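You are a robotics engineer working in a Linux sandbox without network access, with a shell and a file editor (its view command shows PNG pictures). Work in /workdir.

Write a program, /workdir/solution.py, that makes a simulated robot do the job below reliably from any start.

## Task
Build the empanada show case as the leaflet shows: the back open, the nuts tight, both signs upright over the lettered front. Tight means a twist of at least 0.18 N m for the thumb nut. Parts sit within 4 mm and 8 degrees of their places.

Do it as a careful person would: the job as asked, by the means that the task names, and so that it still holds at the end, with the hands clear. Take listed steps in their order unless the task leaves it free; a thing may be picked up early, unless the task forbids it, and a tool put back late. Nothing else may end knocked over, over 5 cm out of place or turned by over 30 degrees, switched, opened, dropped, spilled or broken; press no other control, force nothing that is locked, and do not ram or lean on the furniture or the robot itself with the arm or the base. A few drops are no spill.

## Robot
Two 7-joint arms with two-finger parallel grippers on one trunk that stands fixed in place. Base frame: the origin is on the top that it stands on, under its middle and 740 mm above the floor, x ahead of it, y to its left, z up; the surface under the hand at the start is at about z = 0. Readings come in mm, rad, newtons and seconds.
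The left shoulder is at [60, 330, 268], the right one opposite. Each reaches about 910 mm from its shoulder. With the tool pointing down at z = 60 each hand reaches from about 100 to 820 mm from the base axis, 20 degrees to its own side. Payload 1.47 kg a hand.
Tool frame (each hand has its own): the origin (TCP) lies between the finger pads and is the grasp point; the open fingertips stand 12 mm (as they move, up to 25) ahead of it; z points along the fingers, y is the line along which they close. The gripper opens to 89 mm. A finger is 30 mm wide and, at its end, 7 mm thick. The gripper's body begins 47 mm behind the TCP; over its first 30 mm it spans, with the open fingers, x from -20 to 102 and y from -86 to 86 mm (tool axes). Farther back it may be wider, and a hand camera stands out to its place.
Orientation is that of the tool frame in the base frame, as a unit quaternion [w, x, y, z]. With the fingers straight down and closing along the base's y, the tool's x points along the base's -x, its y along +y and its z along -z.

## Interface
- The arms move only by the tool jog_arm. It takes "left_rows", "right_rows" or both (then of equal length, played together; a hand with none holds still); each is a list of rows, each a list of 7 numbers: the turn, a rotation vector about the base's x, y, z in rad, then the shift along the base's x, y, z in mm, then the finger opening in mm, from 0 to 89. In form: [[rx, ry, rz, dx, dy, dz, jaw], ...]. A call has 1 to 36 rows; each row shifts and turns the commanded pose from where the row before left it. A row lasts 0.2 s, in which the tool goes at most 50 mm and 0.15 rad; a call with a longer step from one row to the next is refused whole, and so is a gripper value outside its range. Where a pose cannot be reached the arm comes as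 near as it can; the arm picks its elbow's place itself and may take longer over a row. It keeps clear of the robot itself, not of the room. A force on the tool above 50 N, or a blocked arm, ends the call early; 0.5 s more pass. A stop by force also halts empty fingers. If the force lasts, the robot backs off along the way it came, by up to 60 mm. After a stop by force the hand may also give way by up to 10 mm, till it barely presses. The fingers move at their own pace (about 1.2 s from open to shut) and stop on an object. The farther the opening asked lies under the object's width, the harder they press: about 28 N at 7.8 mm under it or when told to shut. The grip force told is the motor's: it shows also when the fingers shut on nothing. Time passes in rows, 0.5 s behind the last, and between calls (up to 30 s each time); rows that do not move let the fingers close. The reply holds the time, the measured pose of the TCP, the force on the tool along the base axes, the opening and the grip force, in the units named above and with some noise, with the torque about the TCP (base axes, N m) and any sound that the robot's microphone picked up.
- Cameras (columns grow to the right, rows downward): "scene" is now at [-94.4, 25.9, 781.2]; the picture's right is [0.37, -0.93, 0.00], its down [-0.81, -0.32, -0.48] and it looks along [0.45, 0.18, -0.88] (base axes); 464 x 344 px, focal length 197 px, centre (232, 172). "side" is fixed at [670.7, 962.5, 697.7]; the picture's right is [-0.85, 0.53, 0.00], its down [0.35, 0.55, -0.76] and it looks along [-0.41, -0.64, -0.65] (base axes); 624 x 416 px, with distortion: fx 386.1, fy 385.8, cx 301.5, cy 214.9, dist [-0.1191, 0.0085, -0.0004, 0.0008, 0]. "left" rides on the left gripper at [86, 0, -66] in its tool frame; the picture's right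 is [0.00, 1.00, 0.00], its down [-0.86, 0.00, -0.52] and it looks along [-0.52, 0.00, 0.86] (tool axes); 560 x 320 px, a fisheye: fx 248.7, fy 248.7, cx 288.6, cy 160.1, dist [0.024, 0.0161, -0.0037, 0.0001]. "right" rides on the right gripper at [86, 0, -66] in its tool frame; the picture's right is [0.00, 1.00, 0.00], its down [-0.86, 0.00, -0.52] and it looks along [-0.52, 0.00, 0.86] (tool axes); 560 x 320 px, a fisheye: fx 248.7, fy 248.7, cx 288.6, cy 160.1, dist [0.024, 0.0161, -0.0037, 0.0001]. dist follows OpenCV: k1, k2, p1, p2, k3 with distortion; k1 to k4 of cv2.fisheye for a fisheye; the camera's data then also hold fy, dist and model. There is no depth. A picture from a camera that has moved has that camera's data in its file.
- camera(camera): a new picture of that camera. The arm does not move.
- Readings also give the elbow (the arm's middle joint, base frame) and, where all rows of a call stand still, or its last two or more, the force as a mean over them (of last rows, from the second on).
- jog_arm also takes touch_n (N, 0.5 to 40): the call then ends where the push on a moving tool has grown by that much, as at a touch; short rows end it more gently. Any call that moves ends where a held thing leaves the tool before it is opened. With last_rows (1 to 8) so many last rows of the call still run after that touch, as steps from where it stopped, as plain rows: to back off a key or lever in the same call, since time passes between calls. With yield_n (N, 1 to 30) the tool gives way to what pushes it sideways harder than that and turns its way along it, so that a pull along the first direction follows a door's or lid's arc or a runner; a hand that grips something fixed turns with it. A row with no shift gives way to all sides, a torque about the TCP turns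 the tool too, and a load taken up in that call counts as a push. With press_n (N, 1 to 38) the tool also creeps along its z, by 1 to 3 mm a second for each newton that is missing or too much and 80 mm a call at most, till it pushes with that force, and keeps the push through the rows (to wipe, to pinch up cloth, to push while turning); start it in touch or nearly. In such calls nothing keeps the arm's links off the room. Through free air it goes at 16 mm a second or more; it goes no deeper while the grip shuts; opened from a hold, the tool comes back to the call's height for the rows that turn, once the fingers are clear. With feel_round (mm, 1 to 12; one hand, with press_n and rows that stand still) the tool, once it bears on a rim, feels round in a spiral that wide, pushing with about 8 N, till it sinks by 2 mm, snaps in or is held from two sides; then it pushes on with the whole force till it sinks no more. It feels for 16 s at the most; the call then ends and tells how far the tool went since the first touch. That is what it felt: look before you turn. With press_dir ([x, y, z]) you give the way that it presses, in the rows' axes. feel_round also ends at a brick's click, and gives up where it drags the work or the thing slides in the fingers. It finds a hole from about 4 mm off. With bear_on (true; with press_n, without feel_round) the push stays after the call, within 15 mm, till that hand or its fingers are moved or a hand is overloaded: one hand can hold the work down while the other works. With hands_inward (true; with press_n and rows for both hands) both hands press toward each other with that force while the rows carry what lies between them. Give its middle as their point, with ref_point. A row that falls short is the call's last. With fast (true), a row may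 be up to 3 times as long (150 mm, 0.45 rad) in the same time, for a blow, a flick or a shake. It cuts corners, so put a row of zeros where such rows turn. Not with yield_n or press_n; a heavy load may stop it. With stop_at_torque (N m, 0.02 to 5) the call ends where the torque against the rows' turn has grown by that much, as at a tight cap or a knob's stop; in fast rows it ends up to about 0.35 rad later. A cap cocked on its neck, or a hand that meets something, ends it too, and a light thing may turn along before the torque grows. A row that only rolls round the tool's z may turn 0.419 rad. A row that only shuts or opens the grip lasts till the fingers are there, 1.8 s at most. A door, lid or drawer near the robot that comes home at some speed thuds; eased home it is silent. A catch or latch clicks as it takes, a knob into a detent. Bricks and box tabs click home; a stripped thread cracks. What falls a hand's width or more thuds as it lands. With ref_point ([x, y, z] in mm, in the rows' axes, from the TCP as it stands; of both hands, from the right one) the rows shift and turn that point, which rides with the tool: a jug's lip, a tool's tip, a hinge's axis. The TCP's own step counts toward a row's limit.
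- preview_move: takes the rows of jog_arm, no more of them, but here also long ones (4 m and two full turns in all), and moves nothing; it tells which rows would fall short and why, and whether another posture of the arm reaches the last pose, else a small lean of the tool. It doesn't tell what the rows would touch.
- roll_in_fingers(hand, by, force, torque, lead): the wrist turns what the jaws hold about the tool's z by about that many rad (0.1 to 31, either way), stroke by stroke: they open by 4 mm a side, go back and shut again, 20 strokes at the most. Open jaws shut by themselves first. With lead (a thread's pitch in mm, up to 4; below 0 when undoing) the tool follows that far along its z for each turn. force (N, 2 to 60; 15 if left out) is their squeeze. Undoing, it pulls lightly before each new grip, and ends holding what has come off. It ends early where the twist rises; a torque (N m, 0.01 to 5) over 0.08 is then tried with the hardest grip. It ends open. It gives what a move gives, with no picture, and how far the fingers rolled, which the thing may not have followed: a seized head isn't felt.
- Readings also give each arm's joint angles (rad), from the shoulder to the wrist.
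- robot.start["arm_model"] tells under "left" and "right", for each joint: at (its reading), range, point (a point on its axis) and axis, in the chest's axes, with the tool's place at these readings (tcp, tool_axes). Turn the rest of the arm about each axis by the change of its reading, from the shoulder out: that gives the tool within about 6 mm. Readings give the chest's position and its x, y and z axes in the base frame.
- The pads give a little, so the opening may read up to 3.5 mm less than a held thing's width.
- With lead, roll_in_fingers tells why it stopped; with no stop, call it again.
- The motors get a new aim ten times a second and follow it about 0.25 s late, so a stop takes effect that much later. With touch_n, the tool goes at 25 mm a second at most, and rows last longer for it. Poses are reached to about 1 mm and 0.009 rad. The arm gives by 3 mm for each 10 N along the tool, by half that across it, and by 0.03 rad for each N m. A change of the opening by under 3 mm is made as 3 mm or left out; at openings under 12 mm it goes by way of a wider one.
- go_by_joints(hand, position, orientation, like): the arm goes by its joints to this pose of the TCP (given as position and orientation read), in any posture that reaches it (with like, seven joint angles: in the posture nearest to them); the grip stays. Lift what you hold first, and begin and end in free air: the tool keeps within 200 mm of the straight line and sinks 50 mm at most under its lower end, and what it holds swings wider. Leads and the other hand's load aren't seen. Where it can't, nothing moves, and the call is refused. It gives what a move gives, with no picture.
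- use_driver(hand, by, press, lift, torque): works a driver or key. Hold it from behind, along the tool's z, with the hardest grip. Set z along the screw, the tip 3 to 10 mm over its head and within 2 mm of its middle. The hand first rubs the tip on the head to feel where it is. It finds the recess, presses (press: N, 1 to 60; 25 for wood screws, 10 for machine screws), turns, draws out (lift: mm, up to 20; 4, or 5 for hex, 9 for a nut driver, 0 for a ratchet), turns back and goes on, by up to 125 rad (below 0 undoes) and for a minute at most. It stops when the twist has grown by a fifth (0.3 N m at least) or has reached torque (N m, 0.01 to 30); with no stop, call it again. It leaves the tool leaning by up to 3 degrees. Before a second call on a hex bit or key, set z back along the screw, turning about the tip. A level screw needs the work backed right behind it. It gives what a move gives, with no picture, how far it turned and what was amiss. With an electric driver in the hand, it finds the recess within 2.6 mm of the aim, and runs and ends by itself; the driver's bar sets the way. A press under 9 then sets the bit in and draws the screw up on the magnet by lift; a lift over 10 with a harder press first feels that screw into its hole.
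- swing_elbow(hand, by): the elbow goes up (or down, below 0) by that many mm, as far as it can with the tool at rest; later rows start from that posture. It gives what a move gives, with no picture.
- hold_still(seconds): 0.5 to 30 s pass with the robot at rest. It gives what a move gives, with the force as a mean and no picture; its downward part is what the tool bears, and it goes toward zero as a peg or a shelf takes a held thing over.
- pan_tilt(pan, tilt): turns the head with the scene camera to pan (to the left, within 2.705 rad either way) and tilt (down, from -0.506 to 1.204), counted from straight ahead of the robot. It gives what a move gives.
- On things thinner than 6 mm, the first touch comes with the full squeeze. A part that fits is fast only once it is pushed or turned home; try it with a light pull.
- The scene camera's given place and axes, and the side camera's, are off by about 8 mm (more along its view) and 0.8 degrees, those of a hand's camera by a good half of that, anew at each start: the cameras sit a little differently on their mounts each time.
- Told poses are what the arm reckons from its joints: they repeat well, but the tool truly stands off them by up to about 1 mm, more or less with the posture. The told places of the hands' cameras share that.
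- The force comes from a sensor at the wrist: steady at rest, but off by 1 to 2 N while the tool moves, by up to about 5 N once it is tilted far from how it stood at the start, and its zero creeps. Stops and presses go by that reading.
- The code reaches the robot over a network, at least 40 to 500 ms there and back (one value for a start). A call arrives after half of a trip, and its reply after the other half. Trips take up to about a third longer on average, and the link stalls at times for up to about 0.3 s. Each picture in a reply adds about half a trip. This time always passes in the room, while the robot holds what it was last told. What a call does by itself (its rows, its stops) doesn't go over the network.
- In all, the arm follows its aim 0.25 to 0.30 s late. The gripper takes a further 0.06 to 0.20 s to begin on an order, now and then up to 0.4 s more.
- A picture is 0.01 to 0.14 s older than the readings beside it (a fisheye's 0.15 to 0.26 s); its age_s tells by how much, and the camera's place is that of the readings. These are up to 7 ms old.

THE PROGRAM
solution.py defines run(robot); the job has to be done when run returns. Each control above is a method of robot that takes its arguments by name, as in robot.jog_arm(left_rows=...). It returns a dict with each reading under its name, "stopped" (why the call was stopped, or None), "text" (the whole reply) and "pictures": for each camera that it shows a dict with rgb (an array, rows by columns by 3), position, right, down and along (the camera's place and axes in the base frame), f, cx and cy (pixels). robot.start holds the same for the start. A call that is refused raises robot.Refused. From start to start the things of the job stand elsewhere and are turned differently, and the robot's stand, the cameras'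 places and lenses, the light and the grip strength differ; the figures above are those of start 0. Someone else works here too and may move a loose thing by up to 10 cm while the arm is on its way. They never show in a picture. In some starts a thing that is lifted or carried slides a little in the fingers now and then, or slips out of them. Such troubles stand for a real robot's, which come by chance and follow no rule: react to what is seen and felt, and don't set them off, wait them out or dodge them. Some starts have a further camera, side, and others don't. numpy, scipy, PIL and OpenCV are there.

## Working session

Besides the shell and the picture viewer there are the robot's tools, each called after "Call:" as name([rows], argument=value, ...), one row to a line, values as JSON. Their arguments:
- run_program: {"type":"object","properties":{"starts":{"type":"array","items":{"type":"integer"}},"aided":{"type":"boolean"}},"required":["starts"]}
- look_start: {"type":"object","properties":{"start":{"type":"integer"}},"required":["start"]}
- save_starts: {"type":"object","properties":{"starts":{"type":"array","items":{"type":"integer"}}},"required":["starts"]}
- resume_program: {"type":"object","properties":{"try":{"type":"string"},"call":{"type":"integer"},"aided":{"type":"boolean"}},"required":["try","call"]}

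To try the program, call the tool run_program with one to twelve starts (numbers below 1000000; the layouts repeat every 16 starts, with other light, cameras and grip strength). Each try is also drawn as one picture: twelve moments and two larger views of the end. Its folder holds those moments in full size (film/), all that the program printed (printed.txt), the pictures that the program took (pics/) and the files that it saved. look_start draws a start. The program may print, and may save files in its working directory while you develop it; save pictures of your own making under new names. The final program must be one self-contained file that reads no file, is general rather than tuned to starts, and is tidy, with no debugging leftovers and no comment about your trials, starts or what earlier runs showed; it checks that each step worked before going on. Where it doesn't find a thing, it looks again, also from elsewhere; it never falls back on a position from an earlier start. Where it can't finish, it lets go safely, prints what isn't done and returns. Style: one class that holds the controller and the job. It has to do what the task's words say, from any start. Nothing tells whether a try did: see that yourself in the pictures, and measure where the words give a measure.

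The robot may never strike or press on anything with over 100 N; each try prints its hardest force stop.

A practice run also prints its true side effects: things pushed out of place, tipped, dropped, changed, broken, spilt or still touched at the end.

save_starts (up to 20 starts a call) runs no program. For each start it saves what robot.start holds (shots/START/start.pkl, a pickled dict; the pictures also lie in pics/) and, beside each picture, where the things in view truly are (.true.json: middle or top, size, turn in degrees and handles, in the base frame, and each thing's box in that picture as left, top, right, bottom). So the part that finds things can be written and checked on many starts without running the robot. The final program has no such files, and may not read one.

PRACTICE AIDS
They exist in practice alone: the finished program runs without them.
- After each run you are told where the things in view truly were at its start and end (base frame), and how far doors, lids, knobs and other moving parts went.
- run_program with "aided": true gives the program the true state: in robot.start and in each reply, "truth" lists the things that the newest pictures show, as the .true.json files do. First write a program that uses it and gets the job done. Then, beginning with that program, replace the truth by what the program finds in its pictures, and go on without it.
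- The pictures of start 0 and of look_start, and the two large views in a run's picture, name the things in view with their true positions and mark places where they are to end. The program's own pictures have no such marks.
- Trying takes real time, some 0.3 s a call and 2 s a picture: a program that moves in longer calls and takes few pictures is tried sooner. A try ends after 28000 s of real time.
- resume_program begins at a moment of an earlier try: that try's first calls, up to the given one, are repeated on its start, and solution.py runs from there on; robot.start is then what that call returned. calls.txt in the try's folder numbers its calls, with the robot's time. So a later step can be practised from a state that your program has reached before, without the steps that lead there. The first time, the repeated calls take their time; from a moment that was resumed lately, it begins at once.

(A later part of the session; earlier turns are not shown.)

```bash
cd /workdir; cat src/b_see.py src/c_find.py
```

```text
    # ---------------------------------------------------------------- pictures

    def develop(self, picture, tool, opening):
        """Turns a picture into a view: white balanced, with the fingers masked out."""
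        axes = Rotation.from_matrix(np.array([picture[k] for k in ('right', 'down', 'along')], float).T)
        view = SimpleNamespace(told=pose(*picture['position']), tool=tool, lens=picture, tints=None)
        view.told[:3, :3] = axes.as_matrix()
        rgb = picture['rgb'].astype(np.float32)
        rows, columns = np.indices(rgb.shape[:2])
        view.free = (np.hypot(columns - picture['cx'], rows - picture['cy']) < 1.08 * picture['f']).astype(np.uint8)
        view.free[:3] = view.free[-3:] = view.free[:, :3] = view.free[:, -3:] = 0
        tip, gap = fingertip(opening) + 1, opening / 2 - 1
        for side in (1, -1):
            for depths, thickness in (((tip - 16, tip), 10), ((tip - 45, tip - 10), 18), ((-60, tip - 38), 46)):
                self.hide(view, at(tool, block((-17, gap, depths[0]), (17, gap + thickness, depths[1]), 9) * [1, side, 1]))
        if self.white is None:
            pixels = rgb[view.free > 0][::7]
            level = pixels.max(1)
            self.white = np.median(pixels[(level > np.median(level)) & (pixels.min(1) > 0.65 * level)], 0)
        view.rgb = rgb * (160 / self.white).astype(np.float32)
        return view

    def hide(self, view, points):
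        hull = cv2.convexHull(np.round(self.project(view, points)).astype(np.int32))
        cv2.fillConvexPoly(view.free, hull, 0)

    def project(self, view, points):
        camera = view.told @ self.mount
        local = (points - camera[:3, 3]) @ camera[:3, :3]
        radius = np.hypot(local[..., 0], local[..., 1]) + 1e-9
        angle, lens = np.arctan2(radius, local[..., 2]), view.lens
        scale = angle * np.polyval([*lens['dist'][::-1], 1], angle ** 2) / radius
        return local[..., :2] * scale[..., None] * [lens['f'], lens['fy']] + [lens['cx'], lens['cy']]

    @staticmethod
    def sample(image, pixels):
        return cv2.remap(image, pixels.astype(np.float32), None, cv2.INTER_LINEAR)

    @staticmethod
    def tints(view):
        """How much each pixel looks like each of the things' colours, from 0 to 1."""
        if view.tints is None:
            r, g, b = np.log(cv2.GaussianBlur(view.rgb, (0, 0), 0.7) + 10).transpose(2, 0, 1)
            warm, hue, light = ramp(r - b, 0.14, 0.34), r - 2 * g + b, np.exp(g) / 170
            red, yellow = ramp(hue, 0.4, 0.6), ramp(r - b, 0.08, 0.25) * ramp(hue, -0.08, -0.25)
            lines = cv2.Canny(np.uint8(np.clip(70 * g - 150, 0, 255)), 12, 20, L2gradient=True) * view.free / np.float32(255)
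            streak = cv2.morphologyEx(r - g, cv2.MORPH_TOPHAT, np.ones((7, 7)))
            view.tints = {'warm': warm, 'red': red, 'yellow': yellow, 'wood': warm * (1 - red) * (1 - yellow), 'ring': g,
                          'dark': (1 - warm) * ramp(light, 0.75, 0.5), 'black': (1 - warm) * ramp(light, 0.55, 0.35),
                          'cream': ramp(g - b, 0, 0.05), 'trim': ramp(streak, 0.015, 0.09) * ramp(hue, -0.01, 0.08),
                          'ribbed': ramp(cv2.GaussianBlur(lines, (0, 0), 3), 0.15, 0.25) * ramp(r - b, 0.5, 0.3)}
        return view.tints

    # ---------------------------------------------------------------- finding things roughly

    def chart(self, views, names, plan, height, weight=0.05):
        """Tints on a level plane, averaged over the views that show each spot."""
        points = np.dstack([plan, np.full(plan.shape[:2], height)])
        totals = dict.fromkeys(names, 0)
        for view in views:
            pixels, sight = self.project(view, points), view.told[:3, 3] - points
            seen = self.sample(view.free, pixels) * sight[..., 2] ** 2 / (sight ** 2).sum(2)
            weight += seen
            for name in names:
                value = self.sample(self.tints(view)[name], pixels)
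                if name == 'ring':  # the edges' strength and doubled direction
                    slope = cv2.Sobel(value, -1, 1, 0) + 1j * cv2.Sobel(value, -1, 0, 1)
                    value = slope ** 2 / (abs(slope) ** 2 + 0.02)
                totals[name] += seen * value
        return {name: total / weight for name, total in totals.items()}

    def spot(self, kind, views, taken, count=1, area=TABLE, floor=0):
        """The best places for a kind of thing in an area, as (score, pose), outside the taken things."""
        cell = 1.5 if kind in ROUND else 4
        plan = np.dstack(np.meshgrid(*(np.arange(low, high, cell) for low, high in zip(*area))))
        rows, layers = stencil(kind), []
        charts = {height: self.chart(views, {row[0] for row in rows if row[1] == height}, plan, floor + height)
                  for height in {row[1] for row in rows}}
        for tint, height, weight, points in rows:
            chart, points = charts[height][tint], points @ [1, 1j] / cell
            if tint == 'ring':
                doubled = weight * points ** 2 / abs(points) ** 2
                layers += [(chart.real, doubled.real, points), (chart.imag, doubled.imag, points)]
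            else:
                layers.append((chart, np.full(len(points), weight), points))
        half = int(max(abs(points).max() for _, _, points in layers)) + 2
        size = 2 * half + 1
        best, best_yaw = np.full(plan.shape[:2], -1.0), np.zeros(plan.shape[:2])
        for yaw in [0] if kind in ROUND else range(0, 360 if kind == 'roof' else 180, 4):
            score = 0
            for chart, weights, points in layers:
                turned = np.round(points * np.exp(1j * np.radians(yaw)) + half * (1 + 1j))
                kernel = np.bincount((turned.imag * size + turned.real).astype(int), weights, size ** 2) / len(points)
                score += cv2.filter2D(np.float32(chart), -1, kernel.reshape(size, size), borderType=cv2.BORDER_CONSTANT)
            best_yaw[score > best], best = yaw, np.maximum(best, score)
        found = []
        while len(found) < count:
            for other, where in taken:
                local = (plan - where[:2, 3]) @ where[:2, :2]
                best[(abs(local) < np.add(SIZE[other][:2], 0.6 * SIZE[kind][1])).all(2)] = -1
            index = np.unravel_index(best.argmax(), best.shape)
            found.append((best[index], pose(*plan[index], floor, yaw=best_yaw[index])))
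            taken = [(kind, found[-1][1])]
        return found

    def rummage(self, kind, views, area, count, spacing):
        """The best poses for one more thing of a kind that may lie in any way in an area."""
        if kind == 'tea light':  # it has the table's colour, but its rim shows
            guesses = [guess for floor in range(0, LEDGE + 12, 7) for guess in self.spot(kind, views, self.fellows(kind), 2, area, floor)]
        else:
            guesses = self.match_cloud(kind, views, area)
        found = []
        for _, where in sorted(guesses, key=lambda guess: -guess[0]):
            if len(found) < count and all(norm((middle(kind, where) - middle(kind, other))[:3, 3]) > spacing for other in found):
                found.append(where)
        return found

    def match_cloud(self, kind, views, area):
        """Poses at which the views agree on the tint of a thing, as (score, pose): drawn at random, then bettered."""
        tint, inside, around = cloud(kind)
        cell, floor, chance = 3, -15, np.random.default_rng(0)
        plan = np.dstack(np.meshgrid(*(np.arange(low, high, cell) for low, high in zip(*area)), indexing='ij'))
        space = np.dstack([np.float32(self.chart(views, [tint], plan, height, 1.0)[tint]) for height in range(floor, 280, cell)])
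        origin = np.r_[area[0], floor]
        space = np.pad(gaussian_filter(space ** 2, 0.8), (0, 1))
        cells = np.argwhere(space > 0.03)
        if not len(cells):
            return []
        places = np.float32(origin + cell * cells)
        known = (self.gaps(places, self.things()) < 0) | (self.gaps(places, self.fellows(kind)) < 7) | (self.berth(places) < 0)
        spaces = np.array([space, space])  # for the points inside and around
        spaces[0][tuple(cells[known].T)] = -0.1
        points, layer = np.vstack([inside, around]) / cell, np.repeat([0, 1], [len(inside), len(around)])
        weights = np.array([1 / len(inside), -1 / len(around)])[layer]

        def rate(middles, turnings):
            axes = turnings.as_matrix()
            index = np.clip(np.round(middles[:, :, None] + axes @ points.T), -1, np.array(space.shape)[:, None] - 1)
            foot = floor + cell * middles[:, 2] - abs(axes[:, 2]) @ halves(kind)
            return spaces[(layer, *index.astype(int).transpose(1, 0, 2))] @ weights + np.minimum(foot + 2, 0) / 100

        odds = np.float64(space[tuple(cells.T)]) ** 2 * ~known + 1e-9
        turnings = Rotation.random(60000, random_state=0)
        middles = chance.choice(cells, 60000, p=odds / odds.sum()) - turnings.apply(chance.choice(inside, 60000) / cell)
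        scores = np.concatenate([rate(middles[k:k + 3000], turnings[k:k + 3000]) for k in range(0, 60000, 3000)])
        for keep in np.geomspace(3000, 300, 60 if kind in ROUND else 300).astype(int):
            best = np.argsort(-scores)[:keep]
            middles, turnings, scores = middles[best], turnings[best], scores[best]
            step = np.exp(chance.uniform(-1.5, 1.5, (keep, 1)))
            shifted = middles + step * chance.normal(0, 0.6, (keep, 3))
            turned = turnings * Rotation.from_rotvec(step * chance.normal(0, 0.05, (keep, 3)))
            rated = rate(shifted, turned)
            gain = rated > scores
            middles[gain], turnings[gain], scores[gain] = shifted[gain], turned[gain], rated[gain]
        return [(score, pose(*origin + cell * centre, *turn) @ pose(z=-halves(kind)[2]))
                for score, centre, turn in zip(scores, middles, turnings.as_rotvec(degrees=True))]

    # ---------------------------------------------------------------- fitting edges

    def probe(self, view, parts, where, reach):
        """The edges of a thing in a view, with the contrast found along each one's normal.

        The thing is given by its kind, or as a list of (kind, pose) of its parts.
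        """
        eye = (view.told @ self.mount)[:3, 3]
        edges = np.vstack([moved(place, outline(kind, at(inv(where @ place), eye), slant(where) > 20))
                           for kind, place in ([(parts, pose())] if isinstance(parts, str) else parts)])
        points = at(where, edges[:, :3])
        pixels = self.project(view, points)
        along = self.project(view, at(where, edges[:, :3] + 0.3 * edges[:, 3:6])) - pixels
        along /= norm(along, axis=1)[:, None] + 1e-9
        normal = along[:, ::-1] * [1, -1]
        steps = np.arange(-2 * reach - 2, 2 * reach + 3) / 2
        path = pixels[:, None] + steps[:, None] * normal[:, None]
        colour = sum(self.sample(view.rgb, path + k * along[:, None]) for k in (-1, 0, 1)) / 3
        slope = (colour[:, 4:] + colour[:, 3:-1] - colour[:, 1:-3] - colour[:, :-4]) / 3
        contrast = np.where(edges[:, 6:].any(1)[:, None], np.einsum('ijk,ik->ij', slope, edges[:, 6:]),
                            norm(slope, axis=2) / 1.7) * self.sample(view.free, path[:, 2:-2])
        seen = self.sample(view.free, pixels[None])[0] > 0
        return SimpleNamespace(view=view, points=points[seen], pixels=pixels[seen], normal=normal[seen],
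                               contrast=contrast[seen], steps=steps[2:-2])

    @staticmethod
    def peaks(probe):
        """For each edge, the offset in pixels to the clearest contrast near it, and whether there is one."""
        value, steps = probe.contrast, probe.steps
        crest = (value[:, 1:-1] >= value[:, :-2]) & (value[:, 1:-1] >= value[:, 2:])
        index = (value[:, 1:-1] * crest * np.exp(-0.6 * (steps[1:-1] / steps[-1]) ** 2)).argmax(1) + 1
        before, top, after = (value[np.arange(len(value)), index + k] for k in (-1, 0, 1))
        offset = steps[index] + 0.25 * np.clip((before - after) / np.minimum(before - 2 * top + after, -1e-6), -1, 1)
        return offset, (top >= np.maximum(before, after)) & (top > 3)

    def slopes(self, probe, moves):
        """How far each edge shifts along its normal, in pixels, under each of some small moves."""
        return np.array([((self.project(probe.view, at(move, probe.points)) - probe.pixels) * probe.normal).sum(1)
                         for move in moves]).T

    @staticmethod
    def solve(slopes, offsets, stiffness, drift):
        """A least-squares step that gives little weight to stray edges; stiffness holds back the drift."""
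        step = np.zeros(slopes.shape[1])
        for spread in (1.5, 0.8, 0.5, 0.5):
            weighted = slopes.T / (1 + ((offsets - slopes @ step) / spread) ** 2)
            step = np.linalg.solve(weighted @ slopes + np.diag(stiffness), weighted @ offsets - stiffness * drift)
        return step

    def fit(self, parts, guess, views, doubt, frame=None):
        """Refines a pose that may be off by doubt (x, y, z, roll, pitch, yaw in the frame's axes).

        Returns the pose and the share of the visible edges that the pictures bear out.
        """
        frame = guess if frame is None else frame
        free = np.flatnonzero(doubt)
        axes, doubt, change = np.eye(6)[free], np.array(doubt, float)[free], np.zeros(len(free))
        moves = [frame @ pose(*axis / 10) @ inv(frame) for axis in axes]
        for search in (1, 0.25, 0, 0, 0):
            where = frame @ pose(*change @ axes) @ inv(frame) @ guess
            probes = [self.probe(view, parts, where, 40 if search else 2) for view in views]
            if sum(len(probe.points) for probe in probes) < 12:
                return guess, 0.0
            slopes = 10 * np.vstack([self.slopes(probe, moves) for probe in probes])
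            if search:
                pixels = search * doubt * np.percentile(abs(slopes), 90, axis=0)
                counts = np.clip(np.ceil(pixels / 0.8), 1, 11 if len(free) < 4 else 3).astype(int)
                trials = block(-counts, counts, 1) * search * doubt / counts
                trials = trials[np.random.default_rng(0).permutation(len(trials))[:15000]]
                value = np.vstack([probe.contrast for probe in probes]).clip(0)
                value = cv2.GaussianBlur(value / (value + 10), (21, 1), max(0.5, (pixels / counts).max()))
                cells = (np.clip(2 * batch @ slopes.T + 80.5, 0, 160).astype(int) for batch in np.array_split(trials, 20))
                score = np.concatenate([value[np.arange(len(value)), batch].mean(1) for batch in cells])
                change += trials[(score - 0.01 * norm((change + trials) / doubt, axis=1)).argmax()]
            else:
                offsets, found = map(np.concatenate, zip(*map(self.peaks, probes)))
                change += self.solve(slopes[found], offsets[found], 1 / doubt ** 2, change)
        return frame @ pose(*change @ axes) @ inv(frame) @ guess, np.mean(found & (abs(offsets) < 1))

    def align_camera(self, views, base):
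        """Finds how the hand's camera sits on its mount from views all round the base; returns the base's pose."""
        small = [pose(*axis / 10) for axis in np.eye(6)]
        drift = np.zeros(9 + 3 * len(views))
        stiffness = np.r_[np.full(9, 0.01), np.full(3 * len(views), 10.0)]
        wobble = drift[9:].reshape(-1, 3)  # the arm stands a little differently in each view
        for reach in (9, 7, 5, 3, 2, 2, 2):
            rows, offsets = [], []
            for k, view in enumerate(views):
                probe = self.probe(view, self.landmarks(), pose(*wobble[k]) @ base, reach)
                offset, found = self.peaks(probe)
                camera = view.told @ self.mount
                row = np.zeros((len(offset), len(drift)))
                row[:, :6] = self.slopes(probe, [camera @ inv(move) @ inv(camera) for move in small])
                row[:, 6:9] = self.slopes(probe, [base @ small[i] @ inv(base) for i in (0, 1, 5)])
                row[:, 9 + 3 * k:12 + 3 * k] = self.slopes(probe, small[:3])
                rows.append(10 * row[found])
                offsets.append(offset[found])
            step = self.solve(np.vstack(rows), np.concatenate(offsets), stiffness, drift)
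            drift += step
            self.mount = self.mount @ pose(*step[:6])
            base = base @ pose(step[6], step[7], yaw=step[8])
        return base

    # ---------------------------------------------------------------- keeping track of things

    def look(self):
        self.call('hold_still', seconds=0.5)
        return self.develop(self.call('camera', camera=self.hand)['pictures'][self.hand], self.tool(), self.read('width'))

    def look_round(self, place):
        """Views of a place from all the sides that the arm gets to with ease."""
        self.grip(89)
        views = []
        for twist in range(-154, 155, 44):
            tools = [self.upright(*self.polar(place)[:2], CRUISE + 10, twist) @ pose(x=away) for away in (160, 110, 60, 0)]
            tools = [tool for tool in tools if self.strain(tool) < 30 and self.berth(at(tool, hand_points(89))).min() > 20]
            with suppress(OutOfReach):
                for tool in tools[:1]:
                    self.travel(tool)
                    views.append(self.look())
        return views

    def has(self, kind):
        return [thing for thing in self.built if thing.kind == kind]

    def stock(self, kind):
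        return [thing for thing in self.loose if thing.kind == kind]

    def missing(self, kind):
        return COUNT.get(kind, 1) - len(self.has(kind)) - len(self.stock(kind))

    def calibrate(self, views):
        """Finds the base, with its front towards the robot, and measures the camera's mount on it."""
        score, base = self.spot('base', views, [])[0]
        if score < 0.4:
            raise Trouble('the base is not in sight')
        base = base @ pose(yaw=180 * (base[:2, 1] @ base[:2, 3] < 0))
        for turn in (90, 0, -90, 180):
            tool = base @ pose(z=CRUISE - 30, yaw=turn) @ pose(x=-60) @ DOWN
            self.travel(tool)
            views = views + [self.look()]
        self.case = self.align_camera(views, base)

    def survey(self, wanted):
        """Looks over the whole table and takes stock, with a closer search if a wanted thing has gone astray."""
        views = []
        for x, y, yaw in SURVEY:
            self.travel(pose(x, y, CRUISE + 55, yaw=yaw) @ pose(pitch=12) @ DOWN)
            views.append(self.look())
        if self.case is None:
            self.calibrate(views)
        elif not self.track_case(views):
            self.seek_case(views)
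        before, self.loose = self.loose, []
        for kind in ('roof', *RACKS, 'tray', *ROUND):
            self.identify(kind, views, [thing for thing in before if thing.kind == kind and not thing.astray])
        for rack in [thing for thing in self.loose if thing.kind in RACKS]:
            self.check_slots(rack, views, before)
        self.loose += [thing for thing in before if thing.astray and thing.kind != wanted]
        for thing in before:
            if thing.astray and thing.kind == wanted:
                self.seek(wanted, thing.where)
        if self.missing(wanted) > 0:
            for rough in self.rummage(wanted, views, TABLE, 2, 100):
                if self.missing(wanted) > 0:
                    self.seek(wanted, middle(wanted, rough))

    def identify(self, kind, views, known):
        """Adds the things of a kind that stand on the table to the stock: found by colour, borne out by their edges."""
        doubt = (8, 8, 0, 0, 0, 0 if kind in ROUND else 4)
        fits = [self.fit(kind, thing.where, views, doubt) for thing in known]
        self.loose += [Thing(kind, where) for where, quality in fits if quality > 0.6]
        count = self.missing(kind)
        if count < 1:
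            return
        taken = [('base', self.case)] + [(thing.kind, thing.where) for thing in self.loose]
        parts = [(kind, pose())] + [(part, pose(x, y, SIZE[kind][2])) for part, x, y in RACKS.get(kind, [])]
        found = []
        for score, rough in self.spot(kind, views, taken, count + 2):
            options = [rough @ pose(yaw=turn) for turn in (turns(kind) if kind in RACKS else [0])]
            if known and kind in RACKS:
                options = [nearest(options, known[0].where)]
            where, quality = max((self.fit(parts, option, views, doubt) for option in options), key=lambda fit: fit[1])
            if score > 0.3 and score + quality > 0.8:
                found.append((score + quality, where))
        self.loose += [Thing(kind, where) for _, where in sorted(found, key=lambda pair: -pair[0])[:count]]
        if kind in RACKS and not found:
            self.loose += known  # something may cover it

    def check_slots(self, rack, views, before):
        """Adds the parts in a rack to the stock. Glass hardly shows from above, so a pane counts till it is taken."""
        for kind, x, y in RACKS[rack.kind]:
            slot, where = (rack.kind, x, y), rack.where @ pose(x, y, SIZE[rack.kind][2])
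            if kind in PANES:
                there = any(thing.slot == slot for thing in before) or all(thing.kind != rack.kind for thing in before)
            else:
                where, quality = self.fit(kind, where, views, (2, 2, 0, 0, 0, 1))
                there = quality > 0.55
            if there:
                self.loose.append(Thing(kind, where, slot))

    def seek(self, kind, place):
        """Looks closely round a place for things of a kind, however they lie, and puts them in the stock."""
        views = self.look_round(place)
        doubtful = [thing for thing in self.stock(kind) if not thing.slot and apart(thing.where, place) < 160
                    and self.fit(kind, thing.where, views, (2, 2, 0, 0, 0, 0))[1] < 0.85]
        self.loose = [thing for thing in self.loose if all(thing is not other for other in doubtful)]
        while self.missing(kind) > 0:
            roughs = self.rummage(kind, views, place[:2, 3] + [[-190], [190]], 8, 15)
            fits = sorted((self.fit_any(kind, rough, views) for rough in roughs), key=lambda fit: -fit[1])
            fits = [self.fit_any(kind, where, views) for where, _ in fits[:4]]
            where, quality = max((fit for fit in fits if self.vacant(kind, fit[0])), key=lambda fit: fit[1], default=(None, 0))
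            if quality < (0.45 if kind in PANES else 0.62):
                break
            if kind in SIGNS and self.upside_down(where, views):
                where = flipped(kind, where)
            self.loose.append(Thing(kind, rested(kind, where, 4)))

    def vacant(self, kind, where):
        """Tells whether a thing could be at a pose without being inside another or one that is already known."""
        centre = middle(kind, where)[None, :3, 3]
        return self.room(centre) > -3 and self.gaps(centre, self.fellows(kind))[0] > 5

    def fit_any(self, kind, rough, views):
        """The exact pose of a thing that may lie in any way, and the share of its edges that bear it out."""
        if rough[2, 2] < 0:
            rough = flipped(kind, rough)
        if kind in ROUND:
            options, tilt, twist = [rough, pose(*middle(kind, rough)[:3, 3] - [0, 0, halves(kind)[2]])], 15, 0
        else:
            twists, twist = {'post': ((0, 22, 45, 67), 11), 'roof': ((0, 180), 4)}.get(kind, ((0,), 4))
            options, tilt = [rough @ pose(yaw=turn) for turn in twists], 4
        fits = [self.fit(kind, option, views, (5, 5, 5, tilt, tilt, twist), middle(kind, option)) for option in options]
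        where = max(fits, key=lambda fit: fit[1])[0]
        return self.fit(kind, where, views, (3, 3, 14 if kind == 'post' else 3, tilt / 2, tilt / 2, twist), middle(kind, where))

    def upside_down(self, sign, views):
        """Tells whether the lettering, which belongs in the upper half of a sign, is in the lower half of its pose."""
        votes = 0
        for view in views:
            eye = at(inv(sign), view.told[:3, 3])
            face = np.copysign(3, eye[1])
            pixels = self.project(view, at(sign, [block((-22, face, low), (22, face, low + 8), 1) for low in (11, 25)]))
            if self.sample(view.free, pixels).all():
                lower, upper = self.sample(view.rgb, pixels).std(1).sum(1)
                votes += (eye[1] / norm(eye)) ** 2 * (lower - upper) / (lower + upper + 5)
        return votes > 0

    def landmarks(self):
        """The parts of the case that show where it stands, as far as it is built."""
        tips = [('rod tip', pose(x, y)) for x, y in RODS]
        if self.has('roof'):
            nuts = [('nut', nut.where) for nut in self.has('nut')]
            return [('roof', pose(z=EAVES))] + nuts + tips[len(nuts):]
        rods = [('rod', place) for _, place in tips if all(apart(place, post.where) > 1 for post in self.has('post'))]
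        rings = [] if self.has('tray') else [('ring', pose(x, 0, DECK)) for x in RINGS]
        return [('base', pose())] + tips + rods + rings

    def track_case(self, views):
        """Follows small shifts of the case; tells whether it is still there."""
        where, quality = self.fit(self.landmarks(), self.case, views, (3, 3, 0, 0, 0, 1))
        if quality > 0.4:
            self.case = where
        return quality > 0.4

    def seek_case(self, views):
        kind, height = ('roof', EAVES) if self.has('roof') else ('base', 0)
        _, rough = self.spot(kind, views, [], floor=height)[0]
        rough = rough @ pose(z=-height, yaw=180 * (rough[:2, 0] @ self.case[:2, 0] < 0))
        where, quality = self.fit(self.landmarks(), rough, views, (8, 8, 0, 0, 0, 4))
        if quality < 0.4:
            raise Trouble('the case is not in sight')
        self.case = where

    def track_loose(self, thing, close):
        """Takes a new look at a thing on the table.

        A thin one in a rack is placed with the help of the rack. From close by, a nut shows which way up it lies.
        """
        kind, where, views = thing.kind, thing.where, [self.look()]
        parts = [] if kind in PANES and thing.slot else [(kind, pose())]
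        if thing.slot and kind != 'post':
            rack, x, y = thing.slot
            parts.append((rack, pose(-x, -y, -SIZE[rack][2])))
        doubt, frame = (7, 7, 0, 0, 0, 0 if kind in ROUND and slant(where) < 5 else 4), pose(*middle(kind, where)[:3, 3])
        fit = self.fit(parts, where, views, doubt, frame)
        if close and kind == 'nut' and abs(frame[2, 3] - halves(kind)[2]) < 0.1:
            other, quality = self.fit(parts, flipped(kind, where), views, doubt, frame)
            fit = (other, quality) if quality > fit[1] + 0.1 else fit
        if fit[1] < 0.35:
            raise Trouble(f'the {kind} is not where it was')
        thing.where = fit[0]

    def track_held(self, view):
        """Measures how far the held thing has slid down in the fingers, then masks it out of the view."""
        kind = self.held.kind
        if kind not in PANES + SIGNS:
            doubt = (4, 0, 10, 0, 3, 0) if kind in ('tray', 'roof') else (0, 0, 10, 0, 0, 0)
            fits = [self.fit(kind, view.tool @ self.hold @ pose(z=-slide), [view], doubt) for slide in (4, 18, 30)]
            where, quality = max(fits, key=lambda fit: fit[1] - abs((inv(self.hold) @ inv(view.tool) @ fit[0])[2, 3]) / 300)
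            if quality > 0.4:
                self.hold = inv(view.tool) @ where
        self.mask_held(view, kind, self.hold)

    def mask_held(self, view, kind, hold):
        half_x, half_y, height = np.add(SIZE[kind], 1)
        self.hide(view, at(view.tool @ hold, block((-half_x, -half_y, 0), (half_x, half_y, height), 10)))
```

```bash
cd /workdir; cat src/c_hand.py
```

```text
    # ---------------------------------------------------------------- taking and setting down

    def grasps(self, thing):
        """The ways to take a thing, in groups, the handiest first."""
        kind, where = thing.kind, thing.where
        if kind in ROUND and where[2, 2] < -0.7:  # it is righted in two goes, with a rest on its rim
            return rim_pinches(kind, where, 120, 3.5), *self.grasps(Thing(kind, flipped(kind, where)))
        if kind in ROUND and where[2, 2] < 0.7:
            return [rim_pinches(kind, where, lean, inset) for lean, inset in ((-78, 4.5), (-90, 5), (90, 7))]
        if kind in SIGNS and slant(where) > 50 or where[2, 2] < -0.5:
            return pinches(kind, where, (37, 45)), pinches(kind, where, (90, 75, 110, 130))
        grasps = [where @ pose(0, HANDLE * (kind == 'roof'), GRASP[kind][0], yaw=turn) for turn in turns(kind)]
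        if kind in ROUND and (thing.astray or self.cramped(where, thing) > 0):  # lean about the low corner of the fingertips
            leans = (12, 8), (22, 8), (32, 8), (22, 3), (26, 3), (30, 3), (42, 13), (54, 15)
            grasps += [grasp @ pose(z=(15 - shift) * np.sin(np.radians(lean)) - 26.5, pitch=side * lean)
                       @ pose(-shift * side, 0, 25) for grasp in grasps for lean, shift in leans for side in (1, -1)]
        grasps = [grasp @ DOWN for grasp in grasps]
        if kind != 'post':
            return grasps,
        groups = grasps + pinches(kind, where, (30, 42, 54)), pinches(kind, where, (90, 72))
        if slant(where) > 60:  # if it rests on an edge, level fingers can still roll it on to a face
            level = pose(z=4) @ where @ pose(yaw=np.degrees(np.arctan2(where[2, 1], where[2, 0])))
            groups += pinches(kind, level, (42, 54, 72, 90)),
        return groups if thing.astray else (grasps, *groups)

    def approach(self, groups, opening, thing, lift):
        self.tried.append(self.go_over(groups, opening, thing, lift))
        self.jaw = self.opening = opening
        return self.tried[-1]

    def shut_on(self, thing, width):
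        self.width = width
        self.grip(width - 9)
        if not self.gripping():
            thing.slot = None
            raise Trouble(f'the fingers missed the {thing.kind}')
        self.held, self.loose = thing, [other for other in self.loose if other is not thing]

    def take(self, thing):
        """Picks a thing up, looking at it from high up and from close by."""
        kind = thing.kind
        height, width, opening = GRASP[kind]
        by_edges = kind in SIGNS and thing.where[2, 2] < np.cos(np.radians(50))
        if by_edges:
            width, opening = 2 * SIZE[kind][0], 2 * SIZE[kind][0] + 9
        lift = 0 if kind in ROUND else 26  # straight up, out of its rack
        groups = self.grasps(thing)
        shallow = [tool @ pose(z=-4) for tool in groups[0] if thing.astray]
        tool = self.approach([*groups, shallow], opening, thing, lift)
        if kind == 'post' and tool[:3, 2] @ thing.where[:3, 2] > 0:
            thing.where = flipped(kind, thing.where)
        grasp = inv(thing.where) @ tool
        hover = pose(z=height - max(top for *_, top in bulk(kind)) - 40)
        for close in (False, True):
            axis = thing.where[:3, 2]
            self.track_loose(thing, close)
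            if axis @ thing.where[:3, 2] < 0:
                return self.take(thing)
            self.descend(thing.where @ grasp @ hover)
        if self.touch(pose(z=3 * by_edges) @ thing.where @ grasp, 5, 5):
            thing.slot = None
            raise Trouble(f'the fingers met something at the {kind}')
        if by_edges and self.touch(pose(z=-6.5) @ self.aim, 1.5, 1):  # down to what it lies on
            self.move(pose(z=1.5) @ self.aim)
        self.shut_on(thing, width)
        missed = (inv(self.tool()) @ thing.where @ grasp)[0, 3]  # the fingers centre it the other way
        self.hold = pose(x=missed) @ inv(grasp)
        if kind == 'post':  # its faces now lie on the fingers
            self.hold = self.hold @ pose(yaw=(np.degrees(np.arctan2(self.hold[1, 1], self.hold[1, 0])) + 45) % 90 - 45)
        self.move(pose(z=lift) @ self.aim if lift else self.aim @ pose(z=-22), 6)
        self.rise()

    def feel_brink(self):
        """Finds the table's near edge by coming at it from outside with the fingertips under its top."""
        beyond = pose(*BEYOND, 15) @ DOWN
        self.grip(0)
        self.travel(self.backed(beyond))
        self.move(pose(z=35) @ beyond)
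        if self.touch(beyond) or not self.touch(pose(x=170) @ beyond, 3, 4):
            raise Trouble("the table's edge is not where it was sought")
        self.brink = self.tool()[0, 3] + 15
        self.move(pose(x=-10) @ self.aim)
        self.rise()

    def route(self, pane, start):
        """A free way along which a flat pane gets to jut out over the table's near edge, and the hand's pose on it."""
        half, thickness, depth = halves(pane.kind)
        plate = block((-half, -depth, 0), (half, depth, 0), 24)
        ends = [pose(self.brink + depth - 32, y, thickness, yaw=turn) for y in (540, 610, 680) for turn in (90, -90)]
        routes = [(pose(x, y, thickness, yaw=heading(like)), end) for end in ends for like in (start, end)
                  for x, y in block((0, 490), (max(0, start[0, 3]), TABLE[1][1]), 60)]
        grasps = [pose(z=thickness + fingertip(50) + 1, yaw=turn) @ DOWN for turn in range(0, 360, 30)]

        def way(stops, step):
            return [where for a, b in zip([start, *stops], stops) for where in straight(a, b, step)]

        def rubs(stops):
            points = np.vstack([at(where, plate) for where in way(stops, 40)])
            close = (self.gaps(points, self.things(pane)) < 3) | (self.berth(points) < 10)
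            return close.sum() + sum(map(apart, [start, *stops], stops)) / 100

        for stops in sorted(routes, key=rubs)[:10]:
            costs = [max(self.cost(where @ grasp, 50, pane) for where in [start, *way(stops, 40)[::2]]) for grasp in grasps]
            if rubs(stops) < len(plate) / 2 and min(costs) < 100:
                return way(stops, 10), grasps[np.argmin(costs)]
        raise OutOfReach(f"the {pane.kind} has no free way to the table's edge")

    def drag(self, pane):
        """Presses on a pane that lies flat and slides it to the table's edge, where a finger gets under it."""
        if self.brink == -np.inf:
            self.feel_brink()
        centre = middle(pane.kind, pane.where)
        start = pose(*centre[:3, 3], yaw=heading(centre))
        route, grasp = self.route(pane, start)
        self.approach([[start @ grasp]], 50, pane, 0)
        self.move(pose(z=30) @ start @ grasp)
        self.touch(pose(z=-8) @ start @ grasp)
        if not self.follow([where @ grasp for where in route], press_n=6):
            raise Trouble(f'the {pane.kind} would not slide')
        pane.where = rested(pane.kind, route[-1] @ inv(start) @ pane.where, 40)
        self.rise()
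        self.track_loose(pane, False)

    def scoop(self, pane, dragged=False):
        """Takes a fallen pane by an edge; if it lies flat, the hand pinches it aslant and tips it up into line."""
        kind, width = pane.kind, GRASP[pane.kind][1]

        def around(edge, side, tilt, depth):
            """The tool with an edge so deep between the fingers, steeper than the pane by a tilt."""
            return edge @ pose(roll=-tilt) @ pose(0, depth * np.tan(np.radians(tilt)) / 2, 25 - depth, yaw=side) @ DOWN

        for tilt, depth, play in ((0, 32, 16), (0, 22, 7), (18, 24, 4), (33, 18, 3.5), (46, 14, 3)):
            opening = (width + depth * np.sin(np.radians(tilt))) / np.cos(np.radians(tilt)) + 2 * play
            mouth = block((-15, -opening / 2, -10), (15, opening / 2, 25), 4)  # nothing else may come between the fingers
            bites = [(where, edge, side) for where, edge, side, askew in edge_bites(kind, pane.where)
                     if (tilt < 20 or askew < 40) and self.room(at(around(edge, side, tilt, depth), mouth), pane) > 0]
            tools = [around(edge, side, tilt, depth) for _, edge, side in bites]
            with suppress(OutOfReach):
                tool = self.approach([tools], opening, pane, 60)
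                break
        else:
            if dragged or middle(kind, pane.where)[2, 3] > 18:
                raise OutOfReach(f'the hand finds no way to the {kind}')
            self.drag(pane)
            return self.scoop(pane, True)
        where, edge, side = bites[[other is tool for other in tools].index(True)]
        self.descend(tool @ pose(z=-45))
        if self.touch(tool, 3, 3):
            raise Trouble(f'the fingers met something at the {kind}')
        if tilt:
            hinge = edge @ pose(z=at(inv(edge) @ middle(kind, where), corners(kind))[:, 2].min())
            self.grip(0)
            if not self.follow([around(hinge @ pose(roll=-tipped) @ inv(hinge) @ edge, side, tilt - tipped, depth)
                                for tipped in np.linspace(0, tilt, 2 + tilt // 3)]):
                raise Trouble(f'the {kind} would not tip up')
        self.shut_on(pane, width)
        self.hold = inv(around(edge, side, 0, depth)) @ where
        self.cruise = CRUISE + 85  # it may hang by a corner
        self.move(pose(z=30) @ self.aim, 6)
        self.rise()

    def regrip(self):
        """Stands the held pane on the table between loosened fingers, and brings them to the middle of its top edge."""
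        self.stand()
        pane, self.held, self.cruise = self.held, None, CRUISE
        _, width, self.opening = GRASP[pane.kind]
        self.loose.append(pane)
        self.grip(13)
        self.move(nearest(self.grasps(pane)[0], self.aim), 6)
        self.shut_on(pane, width)
        self.hold = inv(self.aim) @ pane.where
        self.rise()

    def release(self):
        """Lets go and draws the hand back."""
        self.held = None
        self.grip(self.opening)
        self.move(self.aim @ pose(z=-30), 15)
        self.rise()

    def fetch(self, kind):
        """Takes a thing of a kind, a stray one first, and changes the grasp till the fingers point along its upright."""
        if not self.stock(kind):
            raise Trouble(f'no {kind} is in sight')
        thing = min(self.stock(kind), key=lambda thing: apart(thing.where, self.case) - 1000 * thing.astray)
        if kind in PANES and thing.astray:
            self.scoop(thing)
            return self.regrip()
        for _ in range(7):
            unsure = kind == 'nut' and thing.astray  # which way up it is shows only on the table
            self.take(thing)
            if self.hold[2, 2] < -0.995 and not unsure:
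                return
            self.set_down()
        raise Trouble(f'the {kind} could not be taken from above')

    def cramped(self, spot, ignore=None):
        """How ill a spot on the table suits an upright hand, also once the case stands at its full height."""
        beside = (abs(at(inv(self.case), spot[:3, 3])[:2]) - SIZE['base'][:2]).max()
        low, high = at(spot, [[0, 0, 0]]), at(spot, [[0, 0, 95], [0, 0, 250]])
        return (max(0, 45 - self.room(low, ignore)) + max(0, 75 - min(self.room(high, ignore), *self.berth(high), beside))
                + self.strain(self.upright(*self.polar(spot)[:2], 30, 0)))

    def free_spots(self, kind, rest):
        """Two groups of poses on open patches of the table: the best are near the hand, and out of the panes' way."""
        def suits(spot):
            if self.room(at(middle(kind, spot), block(-halves(kind), halves(kind), 15))) < 12:
                return False
            return rest[2, 2] > 0.7 or any(self.cost(tool, 60) < 45 for tool in self.grasps(Thing(kind, spot))[0])

        spots = [pose(x, y) for x, y in block(*BENCH, 30)]
        spots.sort(key=lambda spot: 30 * self.cramped(spot) + apart(spot, self.aim) + 400 * (spot[1, 3] > self.case[1, 3]))
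        return [list(filter(suits, [spot @ pose(yaw=turn) @ rest for spot in group for turn in range(0, 360, 45)]))
                for group in (spots[:4], spots[4:60:3])]

    def free_nuts(self):
        """Moves the nuts away from the arm's foot and from the case, while the hand can still lean over that."""
        def cost(nut):
            return 100 * sum(apart(nut.where, tool) < 20 for tool in self.tried) - self.polar(nut.where)[1]

        for _ in range(4):
            nuts = [nut for nut in self.stock('nut') if nut.astray or self.cramped(nut.where, nut) > 20]
            if nuts:
                self.take(min(nuts, key=cost))
                self.set_down()

    def stand(self, slot=None):
        """Stands the held thing in a slot or on a free patch of the table, or lays it there if it is held from the side.

        A wide thing that lay level goes back to where it was.
        """
        thing, kind, rest = self.held, self.held.kind, pose()
        if self.hold[2, 2] > 0.7:
            rest = flipped(kind, rest)
        elif self.hold[2, 2] > -0.45:
            x, y = -self.hold[2, :2] / norm(self.hold[2, :2])
            tilt, lean = 90, np.degrees(np.arccos(-self.hold[2, 2]))
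            if kind in ROUND:  # from a small tilt it tips on to its foot or its rim by itself
                tilt = lean - 61 if self.hold[0, 2] > 0 else max(90, lean - 23)
            height = np.interp(tilt, (0, 45), halves(kind)[:0:-1])
            rest = pose(z=height, roll=tilt * y, pitch=-tilt * x) @ pose(z=-halves(kind)[2])
        if slot:
            rack, x, y = slot
            groups = [[self.stock(rack)[0].where @ pose(x, y, SIZE[rack][2], yaw=turn) for turn in turns(kind)]]
        elif kind in ('tray', 'roof') and not thing.astray:
            groups = [[thing.where]]
        else:
            groups = self.free_spots(kind, rest)
        raised = pose(z=max(0, 1 - at(rest @ inv(self.hold), hand_points(self.width))[:, 2].min()))  # for the fingertips
        tool = self.go_over([[raised @ spot @ inv(self.hold) for spot in spots] for spots in groups], self.opening)
        self.descend(pose(z=45) @ tool)
        if slot:
            self.enter(SIZE[rack][2] + 10)
        if not self.touch(pose(z=-20) @ tool, 2, 4):
            raise Trouble(f'the {kind} met no table')
        thing.where, thing.slot = rested(kind, inv(raised) @ tool @ self.hold, 4 if slot else 20), slot

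    def set_down(self):
        """Puts the held thing aside; a pane, which can't stand by itself, goes into its rack."""
        slots = [('pane rack', x, y) for kind, x, y in RACKS['pane rack'] if kind == self.held.kind]
        self.stand(next((slot for slot in slots if all(slot != thing.slot for thing in self.loose)), None))
        self.loose.append(self.held)
        self.release()
```

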